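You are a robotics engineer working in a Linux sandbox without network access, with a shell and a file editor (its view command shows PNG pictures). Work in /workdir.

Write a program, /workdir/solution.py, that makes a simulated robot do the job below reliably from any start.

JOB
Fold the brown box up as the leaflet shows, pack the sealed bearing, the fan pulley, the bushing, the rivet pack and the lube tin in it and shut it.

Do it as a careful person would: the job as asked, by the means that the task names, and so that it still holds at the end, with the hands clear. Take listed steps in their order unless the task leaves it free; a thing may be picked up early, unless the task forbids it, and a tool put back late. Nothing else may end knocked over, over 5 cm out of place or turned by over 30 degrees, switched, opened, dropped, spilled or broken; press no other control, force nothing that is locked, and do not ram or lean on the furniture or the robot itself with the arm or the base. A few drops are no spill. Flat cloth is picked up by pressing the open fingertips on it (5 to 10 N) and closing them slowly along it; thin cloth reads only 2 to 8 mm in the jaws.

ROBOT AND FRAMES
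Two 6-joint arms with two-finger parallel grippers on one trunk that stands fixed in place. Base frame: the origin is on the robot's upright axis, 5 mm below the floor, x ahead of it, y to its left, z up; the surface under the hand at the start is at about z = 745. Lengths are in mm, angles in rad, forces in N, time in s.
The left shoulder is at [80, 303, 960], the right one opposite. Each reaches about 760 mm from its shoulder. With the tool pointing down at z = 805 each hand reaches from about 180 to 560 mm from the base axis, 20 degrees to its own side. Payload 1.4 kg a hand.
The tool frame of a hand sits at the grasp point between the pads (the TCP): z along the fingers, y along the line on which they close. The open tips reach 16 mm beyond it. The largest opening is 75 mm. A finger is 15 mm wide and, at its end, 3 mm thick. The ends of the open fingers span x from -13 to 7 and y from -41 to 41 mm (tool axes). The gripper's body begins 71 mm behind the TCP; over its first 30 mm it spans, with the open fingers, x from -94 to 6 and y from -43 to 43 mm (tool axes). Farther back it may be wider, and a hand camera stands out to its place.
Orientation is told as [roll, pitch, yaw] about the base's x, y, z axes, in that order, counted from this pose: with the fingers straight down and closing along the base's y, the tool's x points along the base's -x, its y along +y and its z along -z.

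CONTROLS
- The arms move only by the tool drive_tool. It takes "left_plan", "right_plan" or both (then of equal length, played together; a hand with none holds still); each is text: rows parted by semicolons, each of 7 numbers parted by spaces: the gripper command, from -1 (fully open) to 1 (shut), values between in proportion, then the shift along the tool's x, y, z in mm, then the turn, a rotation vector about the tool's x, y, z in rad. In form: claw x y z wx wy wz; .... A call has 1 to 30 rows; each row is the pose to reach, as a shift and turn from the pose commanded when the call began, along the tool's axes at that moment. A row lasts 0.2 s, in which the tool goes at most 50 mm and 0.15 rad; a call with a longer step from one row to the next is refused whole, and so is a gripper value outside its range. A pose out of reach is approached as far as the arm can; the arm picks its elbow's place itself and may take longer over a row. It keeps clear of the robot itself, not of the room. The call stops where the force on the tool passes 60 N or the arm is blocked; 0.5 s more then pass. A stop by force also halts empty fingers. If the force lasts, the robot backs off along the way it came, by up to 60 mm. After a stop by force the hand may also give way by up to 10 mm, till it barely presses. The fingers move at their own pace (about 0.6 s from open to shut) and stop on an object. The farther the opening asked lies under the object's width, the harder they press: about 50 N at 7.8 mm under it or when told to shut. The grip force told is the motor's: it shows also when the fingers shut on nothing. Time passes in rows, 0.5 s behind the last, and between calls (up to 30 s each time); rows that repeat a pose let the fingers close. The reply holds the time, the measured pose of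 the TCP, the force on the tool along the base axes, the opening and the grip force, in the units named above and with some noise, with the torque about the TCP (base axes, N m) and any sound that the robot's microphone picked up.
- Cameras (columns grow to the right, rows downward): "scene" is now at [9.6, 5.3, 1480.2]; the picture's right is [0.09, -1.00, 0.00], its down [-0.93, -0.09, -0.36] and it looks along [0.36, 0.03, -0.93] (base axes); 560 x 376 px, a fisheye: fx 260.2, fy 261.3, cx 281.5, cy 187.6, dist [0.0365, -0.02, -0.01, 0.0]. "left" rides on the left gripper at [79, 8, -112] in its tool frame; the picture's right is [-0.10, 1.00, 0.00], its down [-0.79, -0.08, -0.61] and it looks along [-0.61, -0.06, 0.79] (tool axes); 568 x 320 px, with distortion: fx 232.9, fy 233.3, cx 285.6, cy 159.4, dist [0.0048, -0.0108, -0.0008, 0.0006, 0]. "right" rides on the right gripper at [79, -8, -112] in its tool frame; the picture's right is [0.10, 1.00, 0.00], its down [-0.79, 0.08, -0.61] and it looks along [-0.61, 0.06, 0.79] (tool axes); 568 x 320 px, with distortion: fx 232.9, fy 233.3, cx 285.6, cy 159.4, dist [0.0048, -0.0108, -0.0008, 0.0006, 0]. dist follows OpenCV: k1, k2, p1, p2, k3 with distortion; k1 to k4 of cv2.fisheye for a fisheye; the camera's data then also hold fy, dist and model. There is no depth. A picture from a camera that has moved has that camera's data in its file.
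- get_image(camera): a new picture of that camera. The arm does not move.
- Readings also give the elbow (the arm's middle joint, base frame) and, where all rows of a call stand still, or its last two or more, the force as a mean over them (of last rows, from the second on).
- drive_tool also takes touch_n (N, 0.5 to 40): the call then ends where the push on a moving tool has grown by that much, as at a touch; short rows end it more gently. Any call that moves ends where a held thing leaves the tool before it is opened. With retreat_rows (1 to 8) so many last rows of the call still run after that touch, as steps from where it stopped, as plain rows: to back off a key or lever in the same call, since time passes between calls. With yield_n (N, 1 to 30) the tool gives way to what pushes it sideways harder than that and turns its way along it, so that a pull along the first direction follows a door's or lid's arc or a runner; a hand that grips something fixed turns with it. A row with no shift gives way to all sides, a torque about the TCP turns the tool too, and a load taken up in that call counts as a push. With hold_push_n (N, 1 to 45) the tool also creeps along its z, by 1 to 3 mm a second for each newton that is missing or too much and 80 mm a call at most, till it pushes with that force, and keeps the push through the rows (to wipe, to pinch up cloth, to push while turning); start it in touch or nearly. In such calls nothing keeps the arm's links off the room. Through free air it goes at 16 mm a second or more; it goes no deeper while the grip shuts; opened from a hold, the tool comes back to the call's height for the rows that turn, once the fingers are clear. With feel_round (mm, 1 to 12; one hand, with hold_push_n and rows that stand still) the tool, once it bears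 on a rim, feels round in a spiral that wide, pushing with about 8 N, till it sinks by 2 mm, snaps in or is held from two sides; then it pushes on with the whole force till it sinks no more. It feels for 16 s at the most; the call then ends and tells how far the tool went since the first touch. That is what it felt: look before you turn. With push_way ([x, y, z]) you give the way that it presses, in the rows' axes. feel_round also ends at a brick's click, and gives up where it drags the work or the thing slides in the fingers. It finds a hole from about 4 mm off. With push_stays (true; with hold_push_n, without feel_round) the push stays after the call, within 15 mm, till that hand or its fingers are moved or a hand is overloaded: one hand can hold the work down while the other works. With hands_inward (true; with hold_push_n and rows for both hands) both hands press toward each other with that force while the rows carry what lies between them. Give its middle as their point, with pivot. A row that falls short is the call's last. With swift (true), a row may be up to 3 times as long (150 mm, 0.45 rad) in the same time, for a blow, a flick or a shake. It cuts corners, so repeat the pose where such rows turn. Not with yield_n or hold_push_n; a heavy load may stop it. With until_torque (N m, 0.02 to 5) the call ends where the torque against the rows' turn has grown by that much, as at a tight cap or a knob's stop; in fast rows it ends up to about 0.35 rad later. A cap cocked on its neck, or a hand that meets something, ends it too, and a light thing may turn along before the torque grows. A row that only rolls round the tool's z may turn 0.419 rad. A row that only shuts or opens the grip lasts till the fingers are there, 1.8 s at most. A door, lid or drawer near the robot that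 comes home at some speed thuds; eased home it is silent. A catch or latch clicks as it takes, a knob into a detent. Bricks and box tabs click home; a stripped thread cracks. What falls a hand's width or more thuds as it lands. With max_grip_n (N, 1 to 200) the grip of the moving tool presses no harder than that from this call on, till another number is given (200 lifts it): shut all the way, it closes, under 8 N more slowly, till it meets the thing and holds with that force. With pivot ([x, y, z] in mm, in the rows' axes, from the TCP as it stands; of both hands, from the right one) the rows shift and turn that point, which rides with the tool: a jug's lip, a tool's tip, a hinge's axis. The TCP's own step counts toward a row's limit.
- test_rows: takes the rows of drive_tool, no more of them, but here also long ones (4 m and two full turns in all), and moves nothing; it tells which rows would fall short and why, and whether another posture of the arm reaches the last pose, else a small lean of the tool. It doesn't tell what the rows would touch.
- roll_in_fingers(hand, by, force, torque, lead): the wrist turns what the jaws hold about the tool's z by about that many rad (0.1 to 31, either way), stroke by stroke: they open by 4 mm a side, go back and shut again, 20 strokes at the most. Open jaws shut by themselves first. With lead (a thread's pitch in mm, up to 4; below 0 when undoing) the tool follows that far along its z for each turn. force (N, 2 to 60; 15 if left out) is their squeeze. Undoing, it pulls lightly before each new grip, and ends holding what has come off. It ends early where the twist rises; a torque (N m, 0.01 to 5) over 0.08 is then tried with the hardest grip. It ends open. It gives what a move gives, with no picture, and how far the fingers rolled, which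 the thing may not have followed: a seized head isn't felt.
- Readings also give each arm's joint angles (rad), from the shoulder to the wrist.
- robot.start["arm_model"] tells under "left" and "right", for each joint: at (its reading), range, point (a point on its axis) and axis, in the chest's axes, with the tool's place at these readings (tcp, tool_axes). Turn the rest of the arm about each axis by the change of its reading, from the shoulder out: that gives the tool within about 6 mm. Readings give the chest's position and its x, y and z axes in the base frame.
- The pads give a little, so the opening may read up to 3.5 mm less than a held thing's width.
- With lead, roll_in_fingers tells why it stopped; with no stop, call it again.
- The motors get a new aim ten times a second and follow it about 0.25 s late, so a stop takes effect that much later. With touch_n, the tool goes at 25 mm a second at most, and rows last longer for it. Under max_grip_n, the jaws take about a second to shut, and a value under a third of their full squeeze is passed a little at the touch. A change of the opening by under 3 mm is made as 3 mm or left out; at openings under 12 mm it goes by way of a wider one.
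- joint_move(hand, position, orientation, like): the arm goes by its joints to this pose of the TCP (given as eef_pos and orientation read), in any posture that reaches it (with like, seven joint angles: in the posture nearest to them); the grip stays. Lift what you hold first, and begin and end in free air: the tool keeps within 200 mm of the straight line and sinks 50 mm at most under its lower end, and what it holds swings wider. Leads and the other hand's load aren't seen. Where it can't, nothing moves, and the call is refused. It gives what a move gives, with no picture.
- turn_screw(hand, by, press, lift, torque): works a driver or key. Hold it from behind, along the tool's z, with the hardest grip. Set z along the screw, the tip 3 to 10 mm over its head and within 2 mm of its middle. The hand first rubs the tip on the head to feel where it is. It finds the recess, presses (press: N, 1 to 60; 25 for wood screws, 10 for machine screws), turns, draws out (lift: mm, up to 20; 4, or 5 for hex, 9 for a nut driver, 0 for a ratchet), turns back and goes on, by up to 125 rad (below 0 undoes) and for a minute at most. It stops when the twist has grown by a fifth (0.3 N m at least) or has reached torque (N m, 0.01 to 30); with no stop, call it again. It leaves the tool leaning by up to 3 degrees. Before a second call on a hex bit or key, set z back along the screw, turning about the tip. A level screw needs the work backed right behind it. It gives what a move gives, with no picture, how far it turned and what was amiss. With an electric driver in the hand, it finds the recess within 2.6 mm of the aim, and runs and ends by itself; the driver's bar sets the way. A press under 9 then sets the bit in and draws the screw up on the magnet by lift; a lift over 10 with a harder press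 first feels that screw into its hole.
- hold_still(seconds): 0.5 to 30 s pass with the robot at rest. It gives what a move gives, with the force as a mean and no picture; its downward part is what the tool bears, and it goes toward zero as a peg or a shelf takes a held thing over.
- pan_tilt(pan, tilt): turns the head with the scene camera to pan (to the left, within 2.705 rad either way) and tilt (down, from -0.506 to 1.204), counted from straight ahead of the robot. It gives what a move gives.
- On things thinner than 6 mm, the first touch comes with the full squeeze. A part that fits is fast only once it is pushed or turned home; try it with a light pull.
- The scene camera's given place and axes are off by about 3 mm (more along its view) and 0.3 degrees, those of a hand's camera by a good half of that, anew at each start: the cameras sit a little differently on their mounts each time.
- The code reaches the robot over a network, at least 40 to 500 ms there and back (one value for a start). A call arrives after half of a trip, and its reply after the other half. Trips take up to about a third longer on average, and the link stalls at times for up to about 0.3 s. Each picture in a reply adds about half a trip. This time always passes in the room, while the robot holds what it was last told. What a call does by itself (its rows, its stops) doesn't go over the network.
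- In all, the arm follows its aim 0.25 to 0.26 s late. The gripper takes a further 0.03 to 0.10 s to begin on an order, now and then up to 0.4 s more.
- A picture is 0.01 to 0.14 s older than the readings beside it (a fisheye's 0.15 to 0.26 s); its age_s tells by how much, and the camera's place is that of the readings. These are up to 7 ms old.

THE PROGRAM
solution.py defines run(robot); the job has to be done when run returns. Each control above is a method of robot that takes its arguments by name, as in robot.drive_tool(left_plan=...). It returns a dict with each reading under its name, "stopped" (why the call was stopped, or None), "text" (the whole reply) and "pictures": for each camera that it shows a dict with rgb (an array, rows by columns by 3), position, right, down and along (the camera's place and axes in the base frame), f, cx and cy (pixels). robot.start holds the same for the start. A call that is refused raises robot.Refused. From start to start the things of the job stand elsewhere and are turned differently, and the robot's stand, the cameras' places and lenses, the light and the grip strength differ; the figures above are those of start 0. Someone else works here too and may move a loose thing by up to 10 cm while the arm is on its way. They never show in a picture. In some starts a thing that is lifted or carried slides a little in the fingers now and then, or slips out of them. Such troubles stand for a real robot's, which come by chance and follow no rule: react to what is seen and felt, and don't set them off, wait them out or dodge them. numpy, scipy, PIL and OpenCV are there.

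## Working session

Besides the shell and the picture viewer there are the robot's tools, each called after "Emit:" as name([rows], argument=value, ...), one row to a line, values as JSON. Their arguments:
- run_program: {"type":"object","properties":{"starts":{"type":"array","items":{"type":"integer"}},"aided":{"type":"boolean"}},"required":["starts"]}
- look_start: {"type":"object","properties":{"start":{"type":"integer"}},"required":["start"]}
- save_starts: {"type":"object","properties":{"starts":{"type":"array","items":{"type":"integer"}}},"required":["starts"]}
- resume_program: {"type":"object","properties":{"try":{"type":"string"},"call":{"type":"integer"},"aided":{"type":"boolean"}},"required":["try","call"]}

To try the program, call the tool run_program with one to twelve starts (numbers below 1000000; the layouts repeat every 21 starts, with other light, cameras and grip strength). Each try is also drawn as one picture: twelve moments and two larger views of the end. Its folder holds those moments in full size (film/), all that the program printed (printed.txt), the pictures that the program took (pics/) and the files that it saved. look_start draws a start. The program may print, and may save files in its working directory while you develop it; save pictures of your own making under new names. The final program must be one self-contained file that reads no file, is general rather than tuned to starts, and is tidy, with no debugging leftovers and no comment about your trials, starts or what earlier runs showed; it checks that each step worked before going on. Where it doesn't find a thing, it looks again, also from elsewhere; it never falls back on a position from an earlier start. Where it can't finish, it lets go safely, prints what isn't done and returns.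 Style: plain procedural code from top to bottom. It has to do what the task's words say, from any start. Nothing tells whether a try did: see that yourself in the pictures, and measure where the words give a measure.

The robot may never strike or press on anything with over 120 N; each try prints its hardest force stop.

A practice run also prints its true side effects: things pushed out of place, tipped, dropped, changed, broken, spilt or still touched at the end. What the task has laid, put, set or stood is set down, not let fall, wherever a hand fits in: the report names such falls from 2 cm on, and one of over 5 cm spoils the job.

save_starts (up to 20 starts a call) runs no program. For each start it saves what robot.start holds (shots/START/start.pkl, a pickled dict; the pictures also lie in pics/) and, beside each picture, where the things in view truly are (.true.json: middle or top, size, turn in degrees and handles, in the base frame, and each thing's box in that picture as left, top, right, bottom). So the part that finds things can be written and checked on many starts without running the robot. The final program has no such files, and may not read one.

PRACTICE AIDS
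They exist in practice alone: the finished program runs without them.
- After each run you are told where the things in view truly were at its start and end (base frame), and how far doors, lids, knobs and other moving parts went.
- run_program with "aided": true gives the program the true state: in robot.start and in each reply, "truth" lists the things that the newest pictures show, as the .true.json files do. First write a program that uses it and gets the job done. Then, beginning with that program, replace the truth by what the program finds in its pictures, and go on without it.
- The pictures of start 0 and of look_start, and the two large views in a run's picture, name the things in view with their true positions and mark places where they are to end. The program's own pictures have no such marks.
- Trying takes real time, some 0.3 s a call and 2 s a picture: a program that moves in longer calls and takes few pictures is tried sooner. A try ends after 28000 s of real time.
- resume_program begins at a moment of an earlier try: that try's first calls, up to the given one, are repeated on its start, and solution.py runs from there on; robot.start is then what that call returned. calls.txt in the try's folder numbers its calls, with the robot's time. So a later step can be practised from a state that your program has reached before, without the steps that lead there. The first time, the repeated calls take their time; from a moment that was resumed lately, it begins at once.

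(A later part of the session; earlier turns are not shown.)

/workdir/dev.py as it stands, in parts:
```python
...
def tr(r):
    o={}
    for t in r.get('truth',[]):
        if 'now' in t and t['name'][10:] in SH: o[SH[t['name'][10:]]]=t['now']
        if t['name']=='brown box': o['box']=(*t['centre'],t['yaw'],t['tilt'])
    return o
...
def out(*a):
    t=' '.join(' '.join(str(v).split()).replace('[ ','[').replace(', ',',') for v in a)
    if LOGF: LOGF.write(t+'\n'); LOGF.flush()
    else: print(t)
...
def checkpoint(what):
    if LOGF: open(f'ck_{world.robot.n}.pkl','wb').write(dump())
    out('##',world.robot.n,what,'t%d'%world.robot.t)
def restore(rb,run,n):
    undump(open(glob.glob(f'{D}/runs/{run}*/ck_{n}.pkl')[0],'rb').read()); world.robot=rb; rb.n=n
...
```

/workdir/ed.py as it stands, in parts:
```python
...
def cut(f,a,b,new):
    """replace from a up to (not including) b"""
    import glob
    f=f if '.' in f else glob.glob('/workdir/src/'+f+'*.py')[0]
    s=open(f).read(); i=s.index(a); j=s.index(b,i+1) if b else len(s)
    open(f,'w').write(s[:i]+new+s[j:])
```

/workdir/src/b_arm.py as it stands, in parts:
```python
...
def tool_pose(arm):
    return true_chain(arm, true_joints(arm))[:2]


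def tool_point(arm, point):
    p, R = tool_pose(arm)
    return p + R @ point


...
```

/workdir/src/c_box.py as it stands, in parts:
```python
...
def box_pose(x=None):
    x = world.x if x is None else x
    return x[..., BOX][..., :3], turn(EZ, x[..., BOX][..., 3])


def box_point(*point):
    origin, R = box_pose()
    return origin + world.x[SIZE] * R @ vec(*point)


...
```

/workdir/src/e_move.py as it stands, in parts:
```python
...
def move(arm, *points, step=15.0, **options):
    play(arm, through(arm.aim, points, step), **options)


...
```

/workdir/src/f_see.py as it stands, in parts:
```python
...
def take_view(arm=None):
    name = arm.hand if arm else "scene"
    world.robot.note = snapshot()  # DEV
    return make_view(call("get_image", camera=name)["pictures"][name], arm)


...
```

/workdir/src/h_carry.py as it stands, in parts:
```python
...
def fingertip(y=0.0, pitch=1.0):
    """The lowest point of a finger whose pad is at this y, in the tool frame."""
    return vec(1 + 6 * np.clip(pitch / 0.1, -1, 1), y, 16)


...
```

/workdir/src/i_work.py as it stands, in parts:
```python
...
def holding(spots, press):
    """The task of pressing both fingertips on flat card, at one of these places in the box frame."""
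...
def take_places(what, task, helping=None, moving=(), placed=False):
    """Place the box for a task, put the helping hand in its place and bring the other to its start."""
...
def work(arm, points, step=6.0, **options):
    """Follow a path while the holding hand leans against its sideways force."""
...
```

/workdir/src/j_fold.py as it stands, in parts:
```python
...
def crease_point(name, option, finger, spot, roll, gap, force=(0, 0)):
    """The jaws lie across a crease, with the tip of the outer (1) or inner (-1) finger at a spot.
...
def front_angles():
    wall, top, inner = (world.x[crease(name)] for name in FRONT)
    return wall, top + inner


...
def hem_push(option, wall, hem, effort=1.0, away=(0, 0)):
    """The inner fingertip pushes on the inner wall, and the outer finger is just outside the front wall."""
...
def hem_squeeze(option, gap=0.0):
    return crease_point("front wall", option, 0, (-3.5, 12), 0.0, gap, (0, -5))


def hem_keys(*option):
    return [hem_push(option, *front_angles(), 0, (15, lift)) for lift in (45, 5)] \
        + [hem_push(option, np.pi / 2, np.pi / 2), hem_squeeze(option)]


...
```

```bash
cd /workdir && cat src/h_carry.py
```

```text
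# ---------------------------------------------------------------- carrying parts

PAD = vec(-4, 0, 7)             # the middle of what the pads hold of a low part
GRASP_PITCHES = vec(-33, -22, -10, 5, 15, 25, 34, 42) * DEG
HEADINGS = np.arange(0, 360, 15) * DEG
FREE_INSIDE = vec(-83, -64), vec(83, 82)        # what the lid's wings and flap leave free of the box
CORNER_SPOTS = vec((-44, 52), (44, 52), (-44, -34), (44, -34))


def fingertip(y=0.0, pitch=1.0):
    """The lowest point of a finger whose pad is at this y, in the tool frame."""
    return vec(1 + 6 * np.clip(pitch / 0.1, -1, 1), y, 16)


def base_of(part):
    return part.centre - part.size[2] / 2 * EZ


def grasp_point(option, gap, lift=0.0):
    """The fingertips are just over the ground on either side of a part whose base is at the option's place."""
    *base, heading, pitch = option
    R = hand_axes(blend(EX, EY, heading), pitch)
    return place(base + (2.5 + lift + R[2] @ (PAD - fingertip(0, pitch))) * EZ, R, PAD, gap)


def grasp_task(spots, pitch, gap):
    """Reaching down to one of these (base, heading, cost) spots."""
    costs = {(*base, heading, pitch): cost + abs(pitch - 0.3) / 2 for base, heading, cost in spots}
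    return list(costs), lambda *option: [grasp_point(option, gap, lift) for lift in (65, 0)], \
        lambda *option: costs[option]


def pick_spots(part):
    headings = part.yaw + vec(90, 270) * DEG if part.size[0] > part.size[1] else HEADINGS
    return [(base_of(part), heading, 0) for heading in headings]


def pick_gap(part):
    return min(part.size[1] + (12 if in_box(part.centre) else 26), 75.0)


def in_box(point):
    origin, R = box_pose()
    return (np.abs((point - origin) @ R)[:2] < (100, 90)).all()


def low_route(arm, part, corners):
    """A carried part's path by these points, no higher than it has to be, and the height of that."""
    knots = np.array([true_joints_for(arm, *point[:2]) for point in corners])
    blocks, lifts = everything_but(arm, part.name), vec(20, 42, 68, 100, 150, 200, 260)
    if joint_margin(arm, knots).min() < 0.04 or clearance(arm, knots[1:-1], part.size[1], BODY_BLOCKS).min(initial=9) < 6:
        return np.inf, None
    p, R = true_chain(arm, joint_line(knots, 0.05))[:2]
    points = p * [1, 1, 0] + (corners[-1][0][2] + lifts[:, None, None]) * EZ
    q = true_joints_for(arm, points, R)
    underside = (points + R @ PAD - 9 * EZ)[..., None, :] + (part.size[0] / 2 + 4) * blend(EX, EY, HEADINGS[::2])
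    blocked = (clearance(arm, q, part.size[1], blocks) < 4) | (distance(underside, blocks).min(-1) < 13)
    levels = (blocked * np.arange(1, len(lifts) + 1)[:, None]).max(0)
    levels = np.maximum.reduce([np.pad(levels, 1)[k:k + len(p)] for k in range(3)])
    levels = np.minimum(np.maximum.accumulate(levels), np.maximum.accumulate(levels[::-1])[::-1])
    if levels.max() == len(lifts) or joint_margin(arm, q[levels, range(len(p))]).min() < 0:
        return np.inf, None
    path = [(*pose, *corners[-1][2:]) for pose in zip(points[levels, range(len(p))], R)]
    return lifts[levels.max()], [shifted(corners[0], (path[0][0] - corners[0][0]) * EZ)] + path


def carrying_route(arm, part, pick, put):
    """The straight route, or one that passes between the raised lid and the robot if that is lower."""
    start, goal = grasp_point(pick, 0.0), grasp_point(put, 0.0)
    best, near_side = low_route(arm, part, [start, goal]), world.front_arm.side
    for lane, x, heading in product(([80], [160], [240, 70], [300, 50]), (165, 185), HEADINGS[::2]):
        if best[0] <= 100 or not world.tray_ready:
            break
        corners = [grasp_point((*box_point(near_side * x, y, 40), heading, 0.0), 0.0) for y in lane]
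        if all(clearance(arm, true_joints_for(arm, *point[:2]), part.size[1], card_blocks()) > 8 for point in corners):
            best = min(best, low_route(arm, part, [start, *corners, goal]), key=lambda route: route[0])
    return best


def plan_transfer(part, spots):
    """The best arm, pick option and put option for taking a part to one of these spots, or None."""
    plans, blocks = [], part_blocks(part.name) + card_blocks(flat_panels())
    for pitch in GRASP_PITCHES if spots else ():
        for first, arm, pick in ranked(*grasp_task(pick_spots(part), pitch, pick_gap(part)), blocks=blocks):
            for second, _, put in ranked(*grasp_task(spots, pitch, part.size[1] + 2), [arm], blocks):
                plans.append((min(first, second) + 0.2 * (first + second), arm, pick, put))
    best, best_value = None, -np.inf
    for rating, arm, pick, put in sorted(plans, key=lambda plan: -plan[0]):
        if rating > best_value:
            height, path = carrying_route(arm, part, pick, put)
            if rating - max(height - 70, 0) / 200 > best_value:
                best, best_value = (arm, pick, put, path), rating - max(height - 70, 0) / 200
    best and log("carry", best[3] and max(p[0][2] for p in best[3]) - table_height(), round(best_value, 2))  # DEV
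    return best


def outline_of(part, yaw):
    """Level steps from a part's middle to its rim."""
    rim = blend(EX, EY, np.arange(8) * np.pi / 4)
    return (rim.round() if part.size[0] > part.size[1] else rim) * part.size / 2 @ turn(EZ, -yaw)


def rim_distance(part, heading):
    if part.size[0] == part.size[1]:
        return part.size[0] / 2
    return 0.5 / (np.abs(blend(EX, EY, heading - part.yaw)) / part.size).max()


def room_inside(points):
    """How far a part's outline keeps within the free space of the box."""
    origin, R = box_pose()
    local = ((points - origin) @ R)[..., :2]
    return np.minimum(local - FREE_INSIDE[0], FREE_INSIDE[1] - local).min((-1, -2))


def spots_in_box(part):
    """The bushing belongs in the middle and the other parts round it."""
    homes = CORNER_SPOTS.mean(0, keepdims=True) if part.name == "bushing" else CORNER_SPOTS
    others, spots = part_blocks(part.name), []
    for home, offset in product(homes, vec(*product((-6, 0, 6), repeat=2))):
        base = box_point(*(home + offset), CARD / 2)
        outlines = base + 5 * EZ + outline_of(part, HEADINGS + np.pi / 2)
        rooms = np.minimum(room_inside(outlines), distance(outlines, others).min(-1) - 3)
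        spots += [(base, heading, norm(offset) / 60 + max(5 - room, 0) / 20)
                  for heading, room in zip(HEADINGS, rooms) if room > 0]
    return spots


def spots_on_table(part, cost_of, avoid=()):
    """The best free places on the table that the arm nearest to a part gets to."""
    bases = level_grid(vec(450, 0, table_height()), vec(330, 750), 25).reshape(-1, 3)
    reach = norm((bases - min(world.arms, key=lambda arm: norm(part.centre - arm.shoulder)).shoulder)[:, :2])
    rims = bases[:, None] + 60 * blend(EX, EY, HEADINGS[::3])
    cards = [block(point * [1, 1, 0] + table_height() * EZ, (0, 0, 0))
             for point in card_points(world.x, SLAB_POINTS[::4], SLAB_PANEL[::4])]
    room = distance(bases, cards + card_blocks() + part_blocks(part.name) + fixed_blocks() + list(avoid))
    costs = cost_of(bases) + np.maximum(100 - room, 0) / 100 + np.maximum(np.abs(reach - 420) - 80, 0) / 200
    costs[(room < 55) | (np.abs(reach - 430) > 200) | (off_table(rims).max(-1) > 1)] = np.inf
    spots = []
    while len(spots) < 400 and np.isfinite(costs.min()):
        spots += [(bases[costs.argmin()], heading, costs.min()) for heading in HEADINGS[::2]]
        costs[norm(bases - spots[-1][0]) < 40] = np.inf
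    return [(base, heading, cost - spots[0][2]) for base, heading, cost in spots]


def look_for(arm, part, reach):
    """Find a part anew in a hand's view; returns None if it is not within reach of its place."""
    found = find_part(take_view(arm), part.name, base_of(part), reach,
                      CARD_COLOUR if in_box(part.centre) else TABLE_COLOUR)
    log("see", part.name, "%.2f" % found.score, (found.centre - part.centre)[:2], found.size[1].round(), part_error(found))  # DEV
    return found if found.score > 0.45 else None


def confirm(arm, part):
    """The part as a hand above it sees it, provided that it still lies about where it was."""
    found = look_for(arm, part, 25) or look_for(arm, part, 130)
    if not found:
        world.mistakes.append(world.parts.pop(part.name))
        raise Failed("the %s is not where it was seen" % part.name)
    found.yaw = part.yaw + wrap(2 * (found.yaw - part.yaw)) / 2 * (part.size[0] > part.size[1])
    world.parts[part.name] = found
    if norm(found.centre - part.centre) > 15 or abs(found.yaw - part.yaw) > 20 * DEG:
        raise Failed("the %s has moved" % part.name)
    return found


def transfer(part, arm, pick, put, path):
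    """Pick a part up and set it down as planned."""
    travel(arm, grasp_point(pick, pick_gap(part), 65))
    yaw, part = part.yaw, confirm(arm, part)
    pick = (*base_of(part), pick[3] + part.yaw - yaw, pick[4])
    move(arm, grasp_point(pick, pick_gap(part), 30), grasp_point(pick, pick_gap(part)), step=10, free=True, hold=1)
    show(arm, "at", fingertip(0, pick[4]))  # DEV
    width = min(grip(arm, 0.0, 12 if part.name == "rivet pack" else 25) for _ in range(2))
    log("width", width)  # DEV
    if abs(width + 1 - PARTS[part.name][0][1]) > 10:
        raise Failed("the jaws did not get the %s" % part.name)
    arm.load = world.parts.pop(part.name)
    move(arm, shifted(arm.aim, 18 * EZ), *path, step=30)
    if arm.read_gap < 0.7 * width:
        raise Failed("the %s slipped from the jaws" % part.name)
    p, R, _, force = grasp_point(put, 0.0)
    move(arm, grasp_point(put, 0.0, 5), step=8)
    move(arm, (p, R, 0.0, force - np.r_[2 * EZ, 0, 0, 0]), step=2, hold=1)
    show(arm, "put", fingertip(0, pick[4]))  # DEV
    arm.load = None
    part.centre, part.yaw = put[:3] + part.size[2] / 2 * EZ, part.yaw + put[3] - pick[3]
    grip(arm, min(arm.read_gap + 9, 75), 20)
    move(arm, shifted(arm.aim, 25 * EZ), shifted(arm.aim, 55 * EZ), shifted(arm.aim, 70 * EZ, 75.0), step=10, hold=1)
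    found = look_for(arm, part, 25)
    if found:
        world.parts[part.name] = found
    rest(arm)
    search_parts()


def drag(part):
    """Hook the shut fingertips behind a part that the jaws cannot take, and draw it to a handier distance."""
    arm = min(world.arms, key=lambda arm: norm(part.centre - arm.shoulder))
    outward = (part.centre - arm.shoulder) * [1, 1, 0]
    obstacles = card_blocks() + part_blocks(part.name) + fixed_blocks()

    def at(option, share, press):
        length, heading, tilt, roll = option
        R, way = hand_axes(unit(cross(EZ, outward)), tilt) @ turn(EZ, roll), blend(EX, EY, heading)
        behind = rim_distance(part, heading) + 12 + 8 * np.cos(tilt)
        return place(base_of(part) + (share * length - behind) * way + 8 * EZ, R,
                     vec(0, 0, 16) - np.sign(R[2]) * [6, 3, 0], 0.0, -press * EZ)

    def keys(*option):
        return [shifted(at(option, 0, 0), 55 * EZ), at(option, 0, 3), at(option, 1, 3)]

    def cost(length, heading, tilt, roll):
        gain = abs(norm(outward) - 430) - abs(norm(outward + length * blend(EX, EY, heading)) - 430)
        return (120 - gain) / 200 + abs(tilt) / 2 + abs(roll) / 8

    options = []
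    for length, heading in product((45, 80, 120), HEADINGS):
        way = base_of(part) + np.linspace(15, length - 10, 5)[:, None] * blend(EX, EY, heading)
        if cost(length, heading, 0, 0) < 0.5 and distance(way, obstacles).min() > part.size[0] / 2 + 10 \
                and off_table(way[-1] + 50 * blend(EX, EY, HEADINGS)).max() < 1:
            options += product([length], [heading], vec(-20, 10, 30, 42, 50, 57, 64, 70) * DEG,
                               vec(-100, -75, -45, 0, 45, 75, 100) * DEG)
    if not options or in_box(part.centre):
        raise Failed("there is no room to move the " + part.name)
    _, option = choose("draw the %s nearer" % part.name, options, keys, cost, [arm], part_blocks(part.name))
    travel(arm, keys(*option)[0])
    part = confirm(arm, part)
    move(arm, at(option, 0, 0), at(option, 0, 3), step=7, hold=1, max_grip_n=20)
    show(arm, "hook", arm.aim[3][3:])  # DEV
    move(arm, at(option, 1, 3), at(option, 0.9, 0), shifted(at(option, 0.9, 0), 55 * EZ), step=7)
    part.centre = part.centre + (option[0] - 12) * blend(EX, EY, option[1])
    rest(arm)


def make_room(needed):
    """Put the loose parts that lie in these blocks aside; returns whether that could be done."""
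    x = world.x.copy()
    x[POSE], x[CREASES] = world.work_pose, 0
    work_place = [block(point, (0, 0, 0)) for point in card_points(x, SLAB_POINTS[::4], SLAB_PANEL[::4])] + needed
    for name in loose_parts():
        part = world.parts[name]
        if distance(base_of(part) + 5 * EZ, needed) < part.size[0] / 2:
            plan = plan_transfer(part, spots_on_table(
                part, lambda bases: np.maximum(130 - distance(bases, work_place), 0) / 100
                + norm(bases - part.centre) / 600, needed))
            if not plan:
                world.unmovable.add(name)
                return False
            log("park", name, plan[0].hand[0], vec(*plan[1]), vec(*plan[2]))  # DEV
            transfer(part, *plan)
    return True


def take_stock():
    """With both arms at rest, see how the box and the parts stand."""
    def sort_out():
        world.packed |= {part.name for part in world.parts.values()
                         if room_inside(part.centre + outline_of(part, part.yaw)) > -8 and world.tray_ready}

    sort_out()
    scan_table(look()[0], loose_parts())
    search_parts()
    sort_out()


def pack(name):
    """Put a part in the box, or else where the arm at the box's front gets it more easily."""
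    part = world.parts[name]
    plan = plan_transfer(part, spots_in_box(part)) or plan_transfer(part, spots_on_table(
        part, lambda bases: np.abs(norm((bases - world.front_arm.shoulder)[:, :2]) - 420) / 300))
    if plan:
        log("pack", name, plan[0].hand[0], vec(*plan[1]), vec(*plan[2]))  # DEV
        transfer(part, *plan)
    else:
        drag(part)
    take_stock()
```

```bash
cd /workdir && grep -n -A12 "def hand_axes" src/*.py; cat ed.py; cat rec.py
```

```text
src/g_look.py:3:def hand_axes(closing, pitch=0.0, down=-EZ):
src/g_look.py-4-    """Tool axes with the jaws along a direction and the body leaning toward the camera's side."""
src/g_look.py-5-    z = blend(down, -cross(closing, down), pitch)
src/g_look.py-6-    return np.stack([cross(closing, z), closing + 0 * z, z], -1)
src/g_look.py-7-
src/g_look.py-8-
src/g_look.py-9-def everything_but(arm, *parts):
src/g_look.py-10-    return fixed_blocks() + card_blocks() + part_blocks(*parts) + [table_block()] + arm_blocks(other(arm))
src/g_look.py-11-
src/g_look.py-12-
src/g_look.py-13-def viewpoints(arm, targets, low, high, room):
src/g_look.py-14-    """Postures in free air near some points, with the share of these that the hand camera sees."""
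src/g_look.py-15-    random = np.random.default_rng(1)
def sub(f,*pairs):
    import glob
    f=f if '.' in f else glob.glob('/workdir/src/'+f+'*.py')[0]
    s=open(f).read()
    for a,b in zip(pairs[::2],pairs[1::2]):
        assert a in s,(f,a); s=s.replace(a,b)
    open(f,'w').write(s)
def cut(f,a,b,new):
    """replace from a up to (not including) b"""
    import glob
    f=f if '.' in f else glob.glob('/workdir/src/'+f+'*.py')[0]
    s=open(f).read(); i=s.index(a); j=s.index(b,i+1) if b else len(s)
    open(f,'w').write(s[:i]+new+s[j:])
import pickle,time
class Rec:
    def __init__(s,robot):
        s.r=robot; s.start=robot.start; s.Refused=robot.Refused; s.f=open('log.pkl','wb'); s.note={}; s.n=0; s.t=0
        pickle.dump(('start',{},robot.start,{}),s.f)
    def __getattr__(s,name):
        fn=getattr(s.r,name)
        def g(**k):
            t=time.time(); r=fn(**k); s.n+=1; s.t=r.get('time',s.t)
            pickle.dump((name,k,r,dict(s.note,wall=time.time()-t,n=s.n)),s.f); s.f.flush(); s.note={}
            return r
        return g
def load(d):
    L=[]
    with open(d+'/log.pkl','rb') as f:
        while True:
            try: L.append(pickle.load(f))
            except EOFError: return L
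```

```bash
cd /workdir && cat > exp.py <<'E'
import dev
from dev import *
def run(rb):
    restore(rb,'049_start39',351)
    first_wall, first_hem = front_angles()
    RAIL=vec(-84,0,-72)
    def lean(option,pitch,height,gap,press):
        p,R,g,f=crease_point("front wall",(*option[:2],pitch*DEG),0,(-3.5,height),0,gap,(0,-press))
        f[3:]=RAIL
        return p,R,g,f
    def keys(*o): return hem_keys(*o)+[lean(o,-27,15,10,45)]
    arm, option = take_places("roll the inner wall over", ([(45,-1,0.)], keys, crease_cost), holding(FLOOR_SPOTS, 22), FRONT,placed=True)
    def S(tag):
        t=tr(world.last); p,R=tool_pose(arm); c,Rb=box_pose()
        out(tag,'tip',(Rb.T@(p+R@vec(-5,0,16)-c)+[0,91.5,0]),'rail',(Rb.T@(p+R@RAIL-c)+[0,91.5,0]),'gap',arm.read_gap,arm.read_grip,'F',(Rb.T@world.last[arm.hand+'_contact_force']).round(),[t.get(k) for k in('F','T','I','Ls','Rs')],t.get('box'))
    move(arm, hem_keys(*option)[1], step=10, free=True, max_grip_n=25)
    hems = np.maximum(np.linspace(55 * DEG, 120 * DEG, 13), first_hem)
    work(arm, [hem_push(option, *state) for state in np.linspace((first_wall, first_hem, 0.5), (82 * DEG, hems[0], 1), 8)]
         + [hem_push(option, 85 * DEG, hem, 1.3) for hem in hems], 9); S('a')
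    for force in (14, 22, 30):
        work(arm, [crease_point("front wall", option, -1, spot, roll * DEG, 4.0 - spot[0], (1, -force))
                   for spot, roll in (((-36, 36), -8), ((-34, 22), -5), ((-30, 12), -2))], 3, hold=1)
        S('down')
        if tool_point(arm, fingertip(0, option[2]))[2] < box_point(0, 0, 28)[2]:
            break
    work(arm, [hem_squeeze(option)], 3, max_grip_n=200, hold=8); S('squeeze')
    checkpoint('squeezed')
    work(arm, [lean(option,0,18,9,0)],3,max_grip_n=14,hold=2); S('loose')
    work(arm, [lean(option,-28,20,9,0)],3,hold=2); S('lean')
    for f in (10,20,28,36,44,52):
        work(arm,[lean(option,-28,14,9,f)],3,hold=5); S('f%d'%f)
        if world.clicks>1: break
    take_view(arm); take_view()
E
```

```text
(no output)
```

Emit:
resume_program(try="049_start39", call=351, aided=true)

```text
start 39: the program ran to its end; ended at 804 s after 21 calls; force stops 0; side effects: spares box is still touched; spares box front is still touched; spares box inner is still touched; spares box roll is still touched; picture: runs/056_start39/film.png
truly, at the start (base frame, mm): brown box middle [380.0, -100.0, 742.0], turned 5.0 degrees; sealed bearing middle [631.0, -260.0, 748.0], turned 115.0 degrees; brown box inside top [380.0, -98.0, 743.0], turned 5.0 degrees; fan pulley middle [410.0, -363.0, 751.0], turned 34.0 degrees; bushing middle [295.0, -346.0, 749.0], turned -121.0 degrees; rivet pack middle [462.0, 314.0, 750.0], turned -128.0 degrees; lube tin middle [443.0, 445.0, 750.0], turned -180.0 degrees; brown box lid middle [361.0, 125.0, 742.0], turned to 0.0 degrees (shut 90.0, open 0.0); brown box left lid wing middle [246.0, 119.0, 742.0], turned to 0.0 degrees (shut 90.0, open 0.0); brown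 box back wall middle [371.0, 15.0, 742.0], turned to -0.0 degrees (shut 90.0, open 0.0); brown box left back ear middle [246.0, 4.0, 742.0], turned to 0.0 degrees (shut 90.0, open 0.0); brown box lid flap middle [352.0, 231.0, 742.0], turned to 0.0 degrees (shut 90.0, open 0.0); brown box right lid wing middle [476.0, 138.0, 742.0], turned to 0.0 degrees (shut 90.0, open 0.0); brown box right back ear middle [496.0, 25.0, 742.0], turned to 0.0 degrees (shut 90.0, open 0.0); brown box left side middle [255.0, -111.0, 742.0], turned to 0.0 degrees (shut 90.0, open 0.0); brown box right side middle [506.0, -90.0, 742.0], turned to 0.0 degrees (shut 90.0, open 0.0)
truly, at the end (base frame, mm): brown box middle [424.0, -108.0, 742.0], turned -2.0 degrees; sealed bearing middle [631.0, -260.0, 748.0], turned 115.0 degrees; brown box inside top [425.0, -107.0, 743.0], turned -2.0 degrees; fan pulley middle [410.0, -363.0, 751.0], turned 34.0 degrees; bushing middle [295.0, -346.0, 749.0], turned -121.0 degrees; rivet pack middle [462.0, 314.0, 750.0], turned -128.0 degrees; lube tin middle [443.0, 445.0, 750.0], turned -180.0 degrees; brown box inner wall middle [421.0, -194.0, 770.0], turned to 120.6 degrees (shut 90.0, open 0.0); brown box wall top middle [421.0, -196.0, 792.0], turned to 58.8 degrees (shut 90.0, open 0.0); brown box front wall middle [421.0, -200.0, 766.0], turned to 90.5 degrees (shut 90.0, open 0.0); brown box left front ear middle [348.0, -194.0, 767.0], turned to 89.9 degrees (shut 90.0, open 0.0); brown box back wall middle [429.0, 7.0, 742.0], turned to 0.0 degrees (shut 90.0, open 0.0); brown box left back ear middle [353.0, -17.0, 767.0], turned to 90.4 degrees (shut 90.0, open 0.0); brown box right back ear middle [503.0, -25.0, 767.0], turned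 to 93.8 degrees (shut 90.0, open 0.0); brown box right front ear middle [494.0, -199.0, 767.0], turned to 89.9 degrees (shut 90.0, open 0.0); brown box left side middle [322.0, -104.0, 766.0], turned to 87.9 degrees (shut 90.0, open 0.0)
truly, parts that move: brown box lid turns from 90 (shut) to 0 (open) degrees: 0 at the start, 0 to 0 on the way, -0 at the end; brown box left lid wing turns from 90 (shut) to 0 (open) degrees: 0 at the start, 0 to 0 on the way, 0 at the end; brown box back wall turns from 90 (shut) to 0 (open) degrees: -0 at the start, -0 to -0 on the way, 0 at the end; brown box left back ear turns from 90 (shut) to 0 (open) degrees: 0 at the start, 0 to 90.4 on the way, 90.4 at the end; brown box lid flap turns from 90 (shut) to 0 (open) degrees: 0 at the start, 0 to 0.1 on the way, 0.1 at the end; brown box right lid wing turns from 90 (shut) to 0 (open) degrees: 0 at the start, 0 to 0 on the way, 0 at the end; brown box right back ear turns from 90 (shut) to 0 (open) degrees: 0 at the start, 0 to 93.8 on the way, 93.8 at the end; brown box left side turns from 90 (shut) to 0 (open) degrees: 0 at the start, 0 to 87.9 on the way, 87.9 at the end
```

```bash
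cd /workdir && cat runs/056*/log.txt
```

```text
plan roll the inner wall over r [45.0,-1.0,0.0] [0.0,50.0,0.0,0.6] -0.5
L356 0.89 Ls77 Rs78(81) Lfe84(81) Rfe86 Lbe87(90) Rbe93 F48(45) T0(4) I19 @427,-117,-2 err3,-9,0,0
a tip [-38.7 16.7 48.7] rail [40.4 -1. 134.8] gap 37.8 1.9 F [-3. -0. 12.] [91.5,15.3,79.3,79.4,79.9] (424.0,-108.0,742.0,-2.0,0)
CUT stopped in row 12 (right hand): the held thing left the tool; the commanded pose is now the measured one []
down tip [-35. 18.5 24.7] rail [43.3 12. 113.1] gap 34.0 2.0 F [1. -1. 4.] [90.1,24.9,110.8,84.6,None] (424.0,-108.0,742.0,-2.0,0)
squeeze tip [-36.5 7.1 21.3] rail [42.2 5. 109.5] gap 8.4 43.0 F [-1. 5. 8.] [90.6,55.3,123.2,87.5,None] (425.0,-108.0,742.0,-2.0,0)
## 361 squeezed t783
loose tip [-34.1 8.6 23.2] rail [43.9 6.2 112.1] gap 11.1 10.0 F [1. 2. 1.] [90.5,50.0,122.8,87.6,None] (425.0,-108.0,742.0,-2.0,0)
lean tip [-35.3 7.3 22.4] rail [74.1 5.8 67.3] gap 10.5 6.0 F [-5. 1. -1.] [90.5,53.9,121.1,87.7,None] (425.0,-108.0,742.0,-2.0,0)
CUT stopped in row 8 (right hand): the held thing left the tool; the commanded pose is now the measured one []
f10 tip [-36.2 6.9 20.9] rail [73.4 5.8 65.3] gap 8.1 50.6 F [0. 2. 4.] [90.6,57.3,122.0,87.9,None] (425.0,-108.0,742.0,-2.0,0)
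f20 tip [-36.1 7.9 19. ] rail [73.5 7.5 63.4] gap 8.1 50.3 F [5. 1. 17.] [90.6,57.7,121.6,87.9,None] (425.0,-108.0,742.0,-2.0,0)
f28 tip [-37.1 5.7 18.3] rail [72.7 4.9 62.2] gap 8.1 50.3 F [8. 2. 24.] [90.6,57.9,121.4,87.9,None] (425.0,-108.0,742.0,-2.0,0)
f36 tip [-39.2 5.4 14.6] rail [71.1 4.4 57.3] gap 8.1 50.5 F [11. 4. 30.] [90.6,58.1,121.2,87.9,None] (425.0,-108.0,742.0,-2.0,0)
f44 tip [-39.5 5.5 13.4] rail [70.9 4.2 55.8] gap 8.1 50.0 F [9. 5. 39.] [90.5,58.6,120.8,87.9,None] (425.0,-108.0,742.0,-2.0,0)
f52 tip [-39.7 5.7 13.4] rail [70.7 4.6 55.6] gap 8.1 50.7 F [12. 5. 39.] [90.5,58.8,120.6,87.9,None] (425.0,-108.0,742.0,-2.0,0)
```

```bash
cd /workdir && python - <<'E'
from ed import *
cut('exp.py',"    work(arm, [hem_squeeze(option)]",None,'''    work(arm, [lean(option,0,20,16,2)],3,max_grip_n=30,hold=2); S('loose')
    work(arm, [lean(option,-31,20,16,2)],3,hold=2); S('lean')
    for f,g in ((15,16),(25,16),(25,12.5),(33,12.5),(40,12.5),(40,12.5),(48,12.5),(48,0),(48,0)):
        work(arm,[lean(option,-31,16,g,f)],3,hold=8,max_grip_n=30 if g else 14); S('f%d'%f)
        if world.clicks>1: break
    take_view(arm); take_view()
''')
E
```

```text
(no output)
```

Emit:
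resume_program(try="049_start39", call=351, aided=true)

```text
start 39: the program ran to its end; ended at 813 s after 23 calls; force stops 0; side effects: spares box is still touched; spares box front is still touched; spares box inner is still touched; spares box roll is still touched; picture: runs/057_start39/film.png
truly, at the start (base frame, mm): brown box middle [380.0, -100.0, 742.0], turned 5.0 degrees; sealed bearing middle [631.0, -260.0, 748.0], turned 115.0 degrees; brown box inside top [380.0, -98.0, 743.0], turned 5.0 degrees; fan pulley middle [410.0, -363.0, 751.0], turned 34.0 degrees; bushing middle [295.0, -346.0, 749.0], turned -121.0 degrees; rivet pack middle [462.0, 314.0, 750.0], turned -128.0 degrees; lube tin middle [443.0, 445.0, 750.0], turned -180.0 degrees; brown box lid middle [361.0, 125.0, 742.0], turned to 0.0 degrees (shut 90.0, open 0.0); brown box left lid wing middle [246.0, 119.0, 742.0], turned to 0.0 degrees (shut 90.0, open 0.0); brown box back wall middle [371.0, 15.0, 742.0], turned to -0.0 degrees (shut 90.0, open 0.0); brown box left back ear middle [246.0, 4.0, 742.0], turned to 0.0 degrees (shut 90.0, open 0.0); brown box lid flap middle [352.0, 231.0, 742.0], turned to 0.0 degrees (shut 90.0, open 0.0); brown box right lid wing middle [476.0, 138.0, 742.0], turned to 0.0 degrees (shut 90.0, open 0.0); brown box right back ear middle [496.0, 25.0, 742.0], turned to 0.0 degrees (shut 90.0, open 0.0); brown box left side middle [255.0, -111.0, 742.0], turned to 0.0 degrees (shut 90.0, open 0.0); brown box right side middle [506.0, -90.0, 742.0], turned to 0.0 degrees (shut 90.0, open 0.0)
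truly, at the end (base frame, mm): brown box middle [429.0, -111.0, 742.0], turned 0.0 degrees; sealed bearing middle [631.0, -260.0, 748.0], turned 115.0 degrees; brown box inside top [429.0, -109.0, 743.0], turned 0.0 degrees; fan pulley middle [410.0, -363.0, 751.0], turned 34.0 degrees; bushing middle [295.0, -346.0, 749.0], turned -121.0 degrees; rivet pack middle [462.0, 314.0, 750.0], turned -128.0 degrees; lube tin middle [443.0, 445.0, 750.0], turned -180.0 degrees; brown box left front ear middle [356.0, -199.0, 767.0], turned to 89.5 degrees (shut 90.0, open 0.0); brown box wall top middle [429.0, -200.0, 791.0], turned to 74.9 degrees (shut 90.0, open 0.0); brown box inner wall middle [429.0, -192.0, 768.0], turned to 95.5 degrees (shut 90.0, open 0.0); brown box front wall middle [429.0, -203.0, 766.0], turned to 88.9 degrees (shut 90.0, open 0.0); brown box back wall middle [430.0, 5.0, 742.0], turned to 0.0 degrees (shut 90.0, open 0.0); brown box left back ear middle [354.0, -22.0, 767.0], turned to 90.3 degrees (shut 90.0, open 0.0); brown box right back ear middle [505.0, -24.0, 767.0], turned to 93.7 degrees (shut 90.0, open 0.0); brown box left side middle [327.0, -110.0, 766.0], turned to 88.3 degrees (shut 90.0, open 0.0); brown box right front ear middle [502.0, -199.0, 767.0], turned to 89.5 degrees (shut 90.0, open 0.0)
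truly, parts that move: brown box lid turns from 90 (shut) to 0 (open) degrees: 0 at the start, 0 to 0 on the way, -0 at the end; brown box left lid wing turns from 90 (shut) to 0 (open) degrees: 0 at the start, 0 to 0 on the way, 0 at the end; brown box back wall turns from 90 (shut) to 0 (open) degrees: -0 at the start, -0 to 1.6 on the way, 0 at the end; brown box left back ear turns from 90 (shut) to 0 (open) degrees: 0 at the start, 0 to 90.4 on the way, 90.3 at the end; brown box lid flap turns from 90 (shut) to 0 (open) degrees: 0 at the start, 0 to 0.1 on the way, 0.1 at the end; brown box right lid wing turns from 90 (shut) to 0 (open) degrees: 0 at the start, 0 to 0 on the way, 0 at the end; brown box right back ear turns from 90 (shut) to 0 (open) degrees: 0 at the start, 0 to 93.8 on the way, 93.7 at the end; brown box left side turns from 90 (shut) to 0 (open) degrees: 0 at the start, 0 to 88.3 on the way, 88.3 at the end
```

```bash
cd /workdir && cat runs/057*/log.txt
```

```text
plan roll the inner wall over r [45.0,-1.0,0.0] [0.0,50.0,0.0,0.6] -0.5
L356 0.89 Ls77 Rs78(81) Lfe84(81) Rfe86 Lbe87(90) Rbe93 F48(45) T0(4) I19 @427,-117,-2 err3,-9,0,0
a tip [-38.8 16.5 48.8] rail [40.4 -1.1 134.8] gap 37.8 1.6 F [-3. -0. 14.] [91.6,15.8,78.4,79.4,79.9] (424.0,-108.0,742.0,-2.0,0)
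down tip [-39. 19.6 31.2] rail [40.9 12. 118.1] gap 35.4 1.1 F [-2. -0. 25.] [90.7,20.9,105.5,82.9,82.9] (424.0,-108.0,742.0,-2.0,0)
down tip [-35.9 20.2 -0.4] rail [40.9 14.1 89.4] gap 34.8 5.7 F [-3. 2. 14.] [89.3,29.6,115.0,85.5,None] (424.0,-109.0,742.0,-2.0,0)
loose tip [-33.8 15.9 6.6] rail [43.5 11.9 96. ] gap 30.2 26.4 F [1. 4. -7.] [89.9,28.0,121.9,86.0,None] (425.0,-110.0,744.0,-2.0,2)
CUT stopped in row 17 (right hand): the held thing left the tool; the commanded pose is now the measured one []
lean tip [-33.1 5.9 27. ] rail [78.1 5.3 67. ] gap 15.9 1.9 F [0. -1. 5.] [90.1,41.0,121.0,87.2,None] (429.0,-111.0,742.0,0.0,0)
f15 tip [-32.7 6.2 25.2] rail [78.6 5.5 65. ] gap 16.2 3.5 F [-1. 1. 15.] [90.0,40.8,120.9,87.2,None] (429.0,-111.0,742.0,0.0,0)
f25 tip [-33.4 5.6 24.1] rail [78. 4.7 63.7] gap 16.2 3.4 F [-1. -1. 23.] [90.0,41.1,120.7,87.2,None] (429.0,-111.0,742.0,0.0,0)
f25 tip [-32.4 5. 24. ] rail [78.7 6.5 64.4] gap 13.8 9.4 F [0. 2. 23.] [90.4,44.0,122.3,87.4,None] (429.0,-111.0,742.0,0.0,0)
f33 tip [-35.9 3.8 19.7] rail [75.9 5.3 58.3] gap 13.8 9.1 F [-3. 2. 30.] [90.3,44.9,121.7,87.4,None] (429.0,-111.0,742.0,0.0,0)
f40 tip [-36.2 3.7 18.7] rail [75.6 5.9 57.3] gap 13.5 8.7 F [1. 2. 35.] [90.1,47.9,119.8,87.5,None] (429.0,-111.0,742.0,0.0,0)
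f40 tip [-36.3 3.7 18.4] rail [75.4 6.2 57.1] gap 13.5 7.5 F [0. 2. 35.] [89.9,50.9,117.7,87.5,None] (429.0,-111.0,742.0,0.0,0)
f48 tip [-36.6 3.4 15.2] rail [75.1 7.1 53.7] gap 13.8 10.3 F [0. 1. 44.] [89.0,74.7,95.8,88.3,None] (429.0,-111.0,742.0,0.0,0)
f48 tip [-36.7 3.7 15.4] rail [75.1 7.6 53.9] gap 13.8 9.8 F [-0. 2. 43.] [89.0,74.8,95.6,88.3,None] (429.0,-111.0,742.0,0.0,0)
f48 tip [-36.7 3.5 15.3] rail [75.1 7.5 53.8] gap 13.8 14.4 F [-1. 2. 43.] [88.9,74.9,95.5,88.3,None] (429.0,-111.0,742.0,0.0,0)
```

```bash
cd /workdir && python - <<'E'
from ed import *
cut('exp.py',"    for force in (14, 22, 30)",None,'''    for force in (20, 27, 34):
        work(arm, [crease_point("front wall", option, -1, spot, roll * DEG, 4.0 - spot[0], (1, -force))
                   for spot, roll in (((-36, 40), -8), ((-34, 32), -5), ((-30, 25), -2))], 3, hold=1)
        S('down')
        if tool_point(arm, fingertip(0, option[2]))[2] < box_point(0, 0, 34)[2]:
            break
    work(arm, [lean(option,0,20,0,2)],3,max_grip_n=200,hold=5); S('squeeze')
    work(arm, [lean(option,0,20,14,2)],3,hold=2); S('loose')
    work(arm, [lean(option,-31,20,14,2)],3,hold=2); S('lean')
    for f,g,m in ((10,14,200),(20,14,200),(30,14,200),(40,14,200),(40,0,20),(48,0,20),(48,0,20),(48,0,35),(48,0,200),(48,0,10)):
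        work(arm,[lean(option,-31,16,g,f)],3,hold=8,max_grip_n=m); S('f%d'%f)
        if world.clicks>1: break
''')
E
```

```text
(no output)
```

Emit:
resume_program(try="049_start39", call=351, aided=true)

```text
start 39: the program ran to its end; ended at 813 s after 22 calls; force stops 0; side effects: spares box is still touched; spares box front is still touched; spares box inner is still touched; spares box roll is still touched; picture: runs/058_start39/film.png
truly, at the start (base frame, mm): brown box middle [380.0, -100.0, 742.0], turned 5.0 degrees; sealed bearing middle [631.0, -260.0, 748.0], turned 115.0 degrees; brown box inside top [380.0, -98.0, 743.0], turned 5.0 degrees; fan pulley middle [410.0, -363.0, 751.0], turned 34.0 degrees; bushing middle [295.0, -346.0, 749.0], turned -121.0 degrees; rivet pack middle [462.0, 314.0, 750.0], turned -128.0 degrees; lube tin middle [443.0, 445.0, 750.0], turned -180.0 degrees; brown box lid middle [361.0, 125.0, 742.0], turned to 0.0 degrees (shut 90.0, open 0.0); brown box left lid wing middle [246.0, 119.0, 742.0], turned to 0.0 degrees (shut 90.0, open 0.0); brown box back wall middle [371.0, 15.0, 742.0], turned to -0.0 degrees (shut 90.0, open 0.0); brown box left back ear middle [246.0, 4.0, 742.0], turned to 0.0 degrees (shut 90.0, open 0.0); brown box lid flap middle [352.0, 231.0, 742.0], turned to 0.0 degrees (shut 90.0, open 0.0); brown box right lid wing middle [476.0, 138.0, 742.0], turned to 0.0 degrees (shut 90.0, open 0.0); brown box right back ear middle [496.0, 25.0, 742.0], turned to 0.0 degrees (shut 90.0, open 0.0); brown box left side middle [255.0, -111.0, 742.0], turned to 0.0 degrees (shut 90.0, open 0.0); brown box right side middle [506.0, -90.0, 742.0], turned to 0.0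 degrees (shut 90.0, open 0.0)
truly, at the end (base frame, mm): brown box middle [425.0, -109.0, 742.0], turned -2.0 degrees; sealed bearing middle [631.0, -260.0, 748.0], turned 115.0 degrees; brown box inside top [425.0, -107.0, 743.0], turned -2.0 degrees; fan pulley middle [410.0, -363.0, 751.0], turned 34.0 degrees; bushing middle [295.0, -346.0, 749.0], turned -121.0 degrees; rivet pack middle [462.0, 314.0, 750.0], turned -128.0 degrees; lube tin middle [443.0, 445.0, 750.0], turned -180.0 degrees; brown box wall top middle [422.0, -197.0, 791.0], turned to 72.6 degrees (shut 90.0, open 0.0); brown box left front ear middle [349.0, -194.0, 767.0], turned to 89.5 degrees (shut 90.0, open 0.0); brown box inner wall middle [422.0, -191.0, 769.0], turned to 100.0 degrees (shut 90.0, open 0.0); brown box front wall middle [421.0, -200.0, 766.0], turned to 89.2 degrees (shut 90.0, open 0.0); brown box back wall middle [429.0, 7.0, 742.0], turned to 0.0 degrees (shut 90.0, open 0.0); brown box left back ear middle [353.0, -18.0, 767.0], turned to 90.4 degrees (shut 90.0, open 0.0); brown box right back ear middle [503.0, -25.0, 767.0], turned to 93.8 degrees (shut 90.0, open 0.0); brown box left side middle [323.0, -105.0, 766.0], turned to 88.3 degrees (shut 90.0, open 0.0); brown box right front ear middle [495.0, -200.0, 767.0], turned to 89.5 degrees (shut 90.0, open 0.0)
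truly, parts that move: brown box lid turns from 90 (shut) to 0 (open) degrees: 0 at the start, 0 to 0 on the way, -0 at the end; brown box left lid wing turns from 90 (shut) to 0 (open) degrees: 0 at the start, 0 to 0 on the way, 0 at the end; brown box back wall turns from 90 (shut) to 0 (open) degrees: -0 at the start, -0 to -0 on the way, 0 at the end; brown box left back ear turns from 90 (shut) to 0 (open) degrees: 0 at the start, 0 to 90.4 on the way, 90.4 at the end; brown box lid flap turns from 90 (shut) to 0 (open) degrees: 0 at the start, 0 to 0.1 on the way, 0.1 at the end; brown box right lid wing turns from 90 (shut) to 0 (open) degrees: 0 at the start, 0 to 0 on the way, 0 at the end; brown box right back ear turns from 90 (shut) to 0 (open) degrees: 0 at the start, 0 to 93.8 on the way, 93.8 at the end; brown box left side turns from 90 (shut) to 0 (open) degrees: 0 at the start, 0 to 88.3 on the way, 88.3 at the end
```

```bash
cd /workdir && cat runs/058*/log.txt
```

```text
plan roll the inner wall over r [45.0,-1.0,0.0] [0.0,50.0,0.0,0.6] -0.5
L356 0.89 Ls77 Rs78(81) Lfe84(81) Rfe86 Lbe87(90) Rbe93 F48(45) T0(4) I19 @427,-117,-2 err3,-9,0,0
a tip [-38.4 17.4 47.2] rail [40.4 0.4 133.7] gap 38.1 1.8 F [-4. 1. 12.] [91.2,14.1,83.9,79.7,79.9] (424.0,-108.0,742.0,-2.0,0)
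down tip [-39.2 14.4 35.3] rail [40.1 8.8 122.9] gap 33.2 1.3 F [-1. 1. 24.] [90.7,20.8,106.3,83.1,83.1] (424.0,-108.0,742.0,-2.0,0)
down tip [-37.4 13.8 11.6] rail [40. 11.4 101. ] gap 34.0 1.6 F [-2. 2. 15.] [89.3,38.9,113.6,85.8,None] (424.0,-108.0,742.0,-2.0,0)
squeeze tip [-37.4 6.7 10.2] rail [40.5 5.6 99.2] gap 8.4 50.5 F [-0. 3. -2.] [90.6,56.9,122.4,87.6,None] (425.0,-108.0,742.0,-2.0,0)
loose tip [-37.1 8.7 13.2] rail [41.3 7. 101.7] gap 14.6 1.2 F [-0. 3. -3.] [90.3,51.3,120.3,87.6,None] (425.0,-108.0,742.0,-2.0,0)
lean tip [-39.8 8.1 27.1] rail [72.2 6.6 65.1] gap 12.7 2.3 F [-5. 1. 5.] [90.0,50.6,118.4,87.6,None] (425.0,-109.0,742.0,-2.0,0)
f10 tip [-40.4 8.4 27.1] rail [71.9 6.9 64. ] gap 12.7 2.5 F [-2. -1. 16.] [90.0,50.6,118.2,87.6,None] (425.0,-109.0,742.0,-2.0,0)
f20 tip [-40.5 8.2 25.4] rail [71.8 6.7 62.3] gap 13.0 3.6 F [-0. -0. 22.] [89.7,54.3,114.7,87.6,None] (425.0,-109.0,742.0,-2.0,0)
f30 tip [-42.8 7. 20.2] rail [70. 6.6 55.8] gap 13.2 4.4 F [-1. 1. 30.] [89.0,74.0,97.0,88.3,None] (425.0,-109.0,742.0,-2.0,0)
f40 tip [-43. 6.9 19.2] rail [69.8 6.3 54.7] gap 13.2 4.5 F [0. 0. 38.] [89.0,74.2,96.7,88.3,None] (425.0,-109.0,742.0,-2.0,0)
f40 tip [-43.4 7.3 19. ] rail [69.5 7.1 54.3] gap 12.7 16.5 F [-1. 1. 40.] [89.0,74.2,96.7,88.3,None] (425.0,-109.0,742.0,-2.0,0)
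f48 tip [-43.4 7.1 18.4] rail [69.5 6.9 53.5] gap 12.7 16.2 F [4. 2. 48.] [89.0,74.2,96.8,88.3,None] (425.0,-109.0,742.0,-2.0,0)
f48 tip [-43.5 7.1 18.4] rail [69.4 6.9 53.5] gap 12.7 16.9 F [4. 2. 49.] [89.0,74.2,96.8,88.3,None] (425.0,-109.0,742.0,-2.0,0)
f48 tip [-43.4 7. 18.3] rail [69.6 7. 53.4] gap 12.4 29.7 F [4. 2. 50.] [89.0,73.9,97.4,88.3,None] (425.0,-109.0,742.0,-2.0,0)
f48 tip [-43.2 6.9 18.2] rail [69.7 7.1 53.6] gap 11.6 51.4 F [0. 2. 52.] [89.2,72.6,99.9,88.3,None] (425.0,-109.0,742.0,-2.0,0)
f48 tip [-43.2 6.7 18.2] rail [69.7 7.1 53.6] gap 11.9 12.8 F [0. 1. 54.] [89.2,72.6,100.0,88.3,None] (425.0,-109.0,742.0,-2.0,0)
```

```bash
cd /workdir && python - <<'E'
from ed import *
cut('exp.py',"    for f,g,m in",None,'''    for f,g,m in ((5,0,16),(12,0,16),(18,0,16),(24,0,16),(30,0,16),(36,0,16),(42,0,16),(48,0,16),(48,0,16),(48,0,9)):
        work(arm,[lean(option,-31,16,g,f)],3,hold=8,max_grip_n=m); S('f%d'%f)
        if world.clicks>1: break
''')
E
grep -n "" runs/056_start39/calls.txt | tail -12 | cut -c1-150
```

```text
361:361 783.5 s drive_tool
362:362 785.7 s drive_tool
363:363 789.5 s drive_tool
364:364 792.1 s drive_tool
365:365 793.6 s hold_still
366:366 796.1 s drive_tool
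367:367 797.9 s drive_tool
368:368 799.7 s drive_tool
369:369 801.5 s drive_tool
370:370 803.3 s drive_tool
371:371 803.4 s get_image
372:372 803.5 s get_image
```

Emit:
resume_program(try="049_start39", call=351, aided=true)

```text
start 39: the program ran to its end; ended at 812 s after 22 calls; force stops 0; side effects: spares box is still touched; spares box front is still touched; spares box inner is still touched; spares box roll is still touched; picture: runs/059_start39/film.png
truly, at the start (base frame, mm): brown box middle [380.0, -100.0, 742.0], turned 5.0 degrees; sealed bearing middle [631.0, -260.0, 748.0], turned 115.0 degrees; brown box inside top [380.0, -98.0, 743.0], turned 5.0 degrees; fan pulley middle [410.0, -363.0, 751.0], turned 34.0 degrees; bushing middle [295.0, -346.0, 749.0], turned -121.0 degrees; rivet pack middle [462.0, 314.0, 750.0], turned -128.0 degrees; lube tin middle [443.0, 445.0, 750.0], turned -180.0 degrees; brown box lid middle [361.0, 125.0, 742.0], turned to 0.0 degrees (shut 90.0, open 0.0); brown box left lid wing middle [246.0, 119.0, 742.0], turned to 0.0 degrees (shut 90.0, open 0.0); brown box back wall middle [371.0, 15.0, 742.0], turned to -0.0 degrees (shut 90.0, open 0.0); brown box left back ear middle [246.0, 4.0, 742.0], turned to 0.0 degrees (shut 90.0, open 0.0); brown box lid flap middle [352.0, 231.0, 742.0], turned to 0.0 degrees (shut 90.0, open 0.0); brown box right lid wing middle [476.0, 138.0, 742.0], turned to 0.0 degrees (shut 90.0, open 0.0); brown box right back ear middle [496.0, 25.0, 742.0], turned to 0.0 degrees (shut 90.0, open 0.0); brown box left side middle [255.0, -111.0, 742.0], turned to 0.0 degrees (shut 90.0, open 0.0); brown box right side middle [506.0, -90.0, 742.0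], turned to 0.0 degrees (shut 90.0, open 0.0)
truly, at the end (base frame, mm): brown box middle [438.0, -112.0, 742.0], turned 1.0 degrees; sealed bearing middle [631.0, -260.0, 748.0], turned 115.0 degrees; brown box inside top [438.0, -110.0, 743.0], turned 1.0 degrees; fan pulley middle [410.0, -363.0, 751.0], turned 34.0 degrees; bushing middle [295.0, -346.0, 749.0], turned -121.0 degrees; rivet pack middle [462.0, 314.0, 750.0], turned -128.0 degrees; lube tin middle [443.0, 445.0, 750.0], turned -180.0 degrees; brown box left front ear middle [367.0, -202.0, 767.0], turned to 89.5 degrees (shut 90.0, open 0.0); brown box inner wall middle [440.0, -193.0, 768.0], turned to 94.7 degrees (shut 90.0, open 0.0); brown box front wall middle [440.0, -204.0, 766.0], turned to 88.9 degrees (shut 90.0, open 0.0); brown box wall top middle [440.0, -201.0, 791.0], turned to 75.4 degrees (shut 90.0, open 0.0); brown box back wall middle [436.0, 4.0, 742.0], turned to 0.0 degrees (shut 90.0, open 0.0); brown box left back ear middle [361.0, -26.0, 767.0], turned to 90.3 degrees (shut 90.0, open 0.0); brown box right back ear middle [512.0, -24.0, 767.0], turned to 93.8 degrees (shut 90.0, open 0.0); brown box left side middle [336.0, -114.0, 766.0], turned to 88.3 degrees (shut 90.0, open 0.0); brown box right front ear middle [513.0, -199.0, 767.0], turned to 89.5 degrees (shut 90.0, open 0.0)
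truly, parts that move: brown box lid turns from 90 (shut) to 0 (open) degrees: 0 at the start, 0 to 0 on the way, -0 at the end; brown box left lid wing turns from 90 (shut) to 0 (open) degrees: 0 at the start, 0 to 0 on the way, 0 at the end; brown box back wall turns from 90 (shut) to 0 (open) degrees: -0 at the start, -0 to 1.1 on the way, 0 at the end; brown box left back ear turns from 90 (shut) to 0 (open) degrees: 0 at the start, 0 to 90.4 on the way, 90.3 at the end; brown box lid flap turns from 90 (shut) to 0 (open) degrees: 0 at the start, 0 to 0.1 on the way, 0.1 at the end; brown box right lid wing turns from 90 (shut) to 0 (open) degrees: 0 at the start, 0 to 0 on the way, 0 at the end; brown box right back ear turns from 90 (shut) to 0 (open) degrees: 0 at the start, 0 to 93.8 on the way, 93.8 at the end; brown box left side turns from 90 (shut) to 0 (open) degrees: 0 at the start, 0 to 88.3 on the way, 88.3 at the end
```

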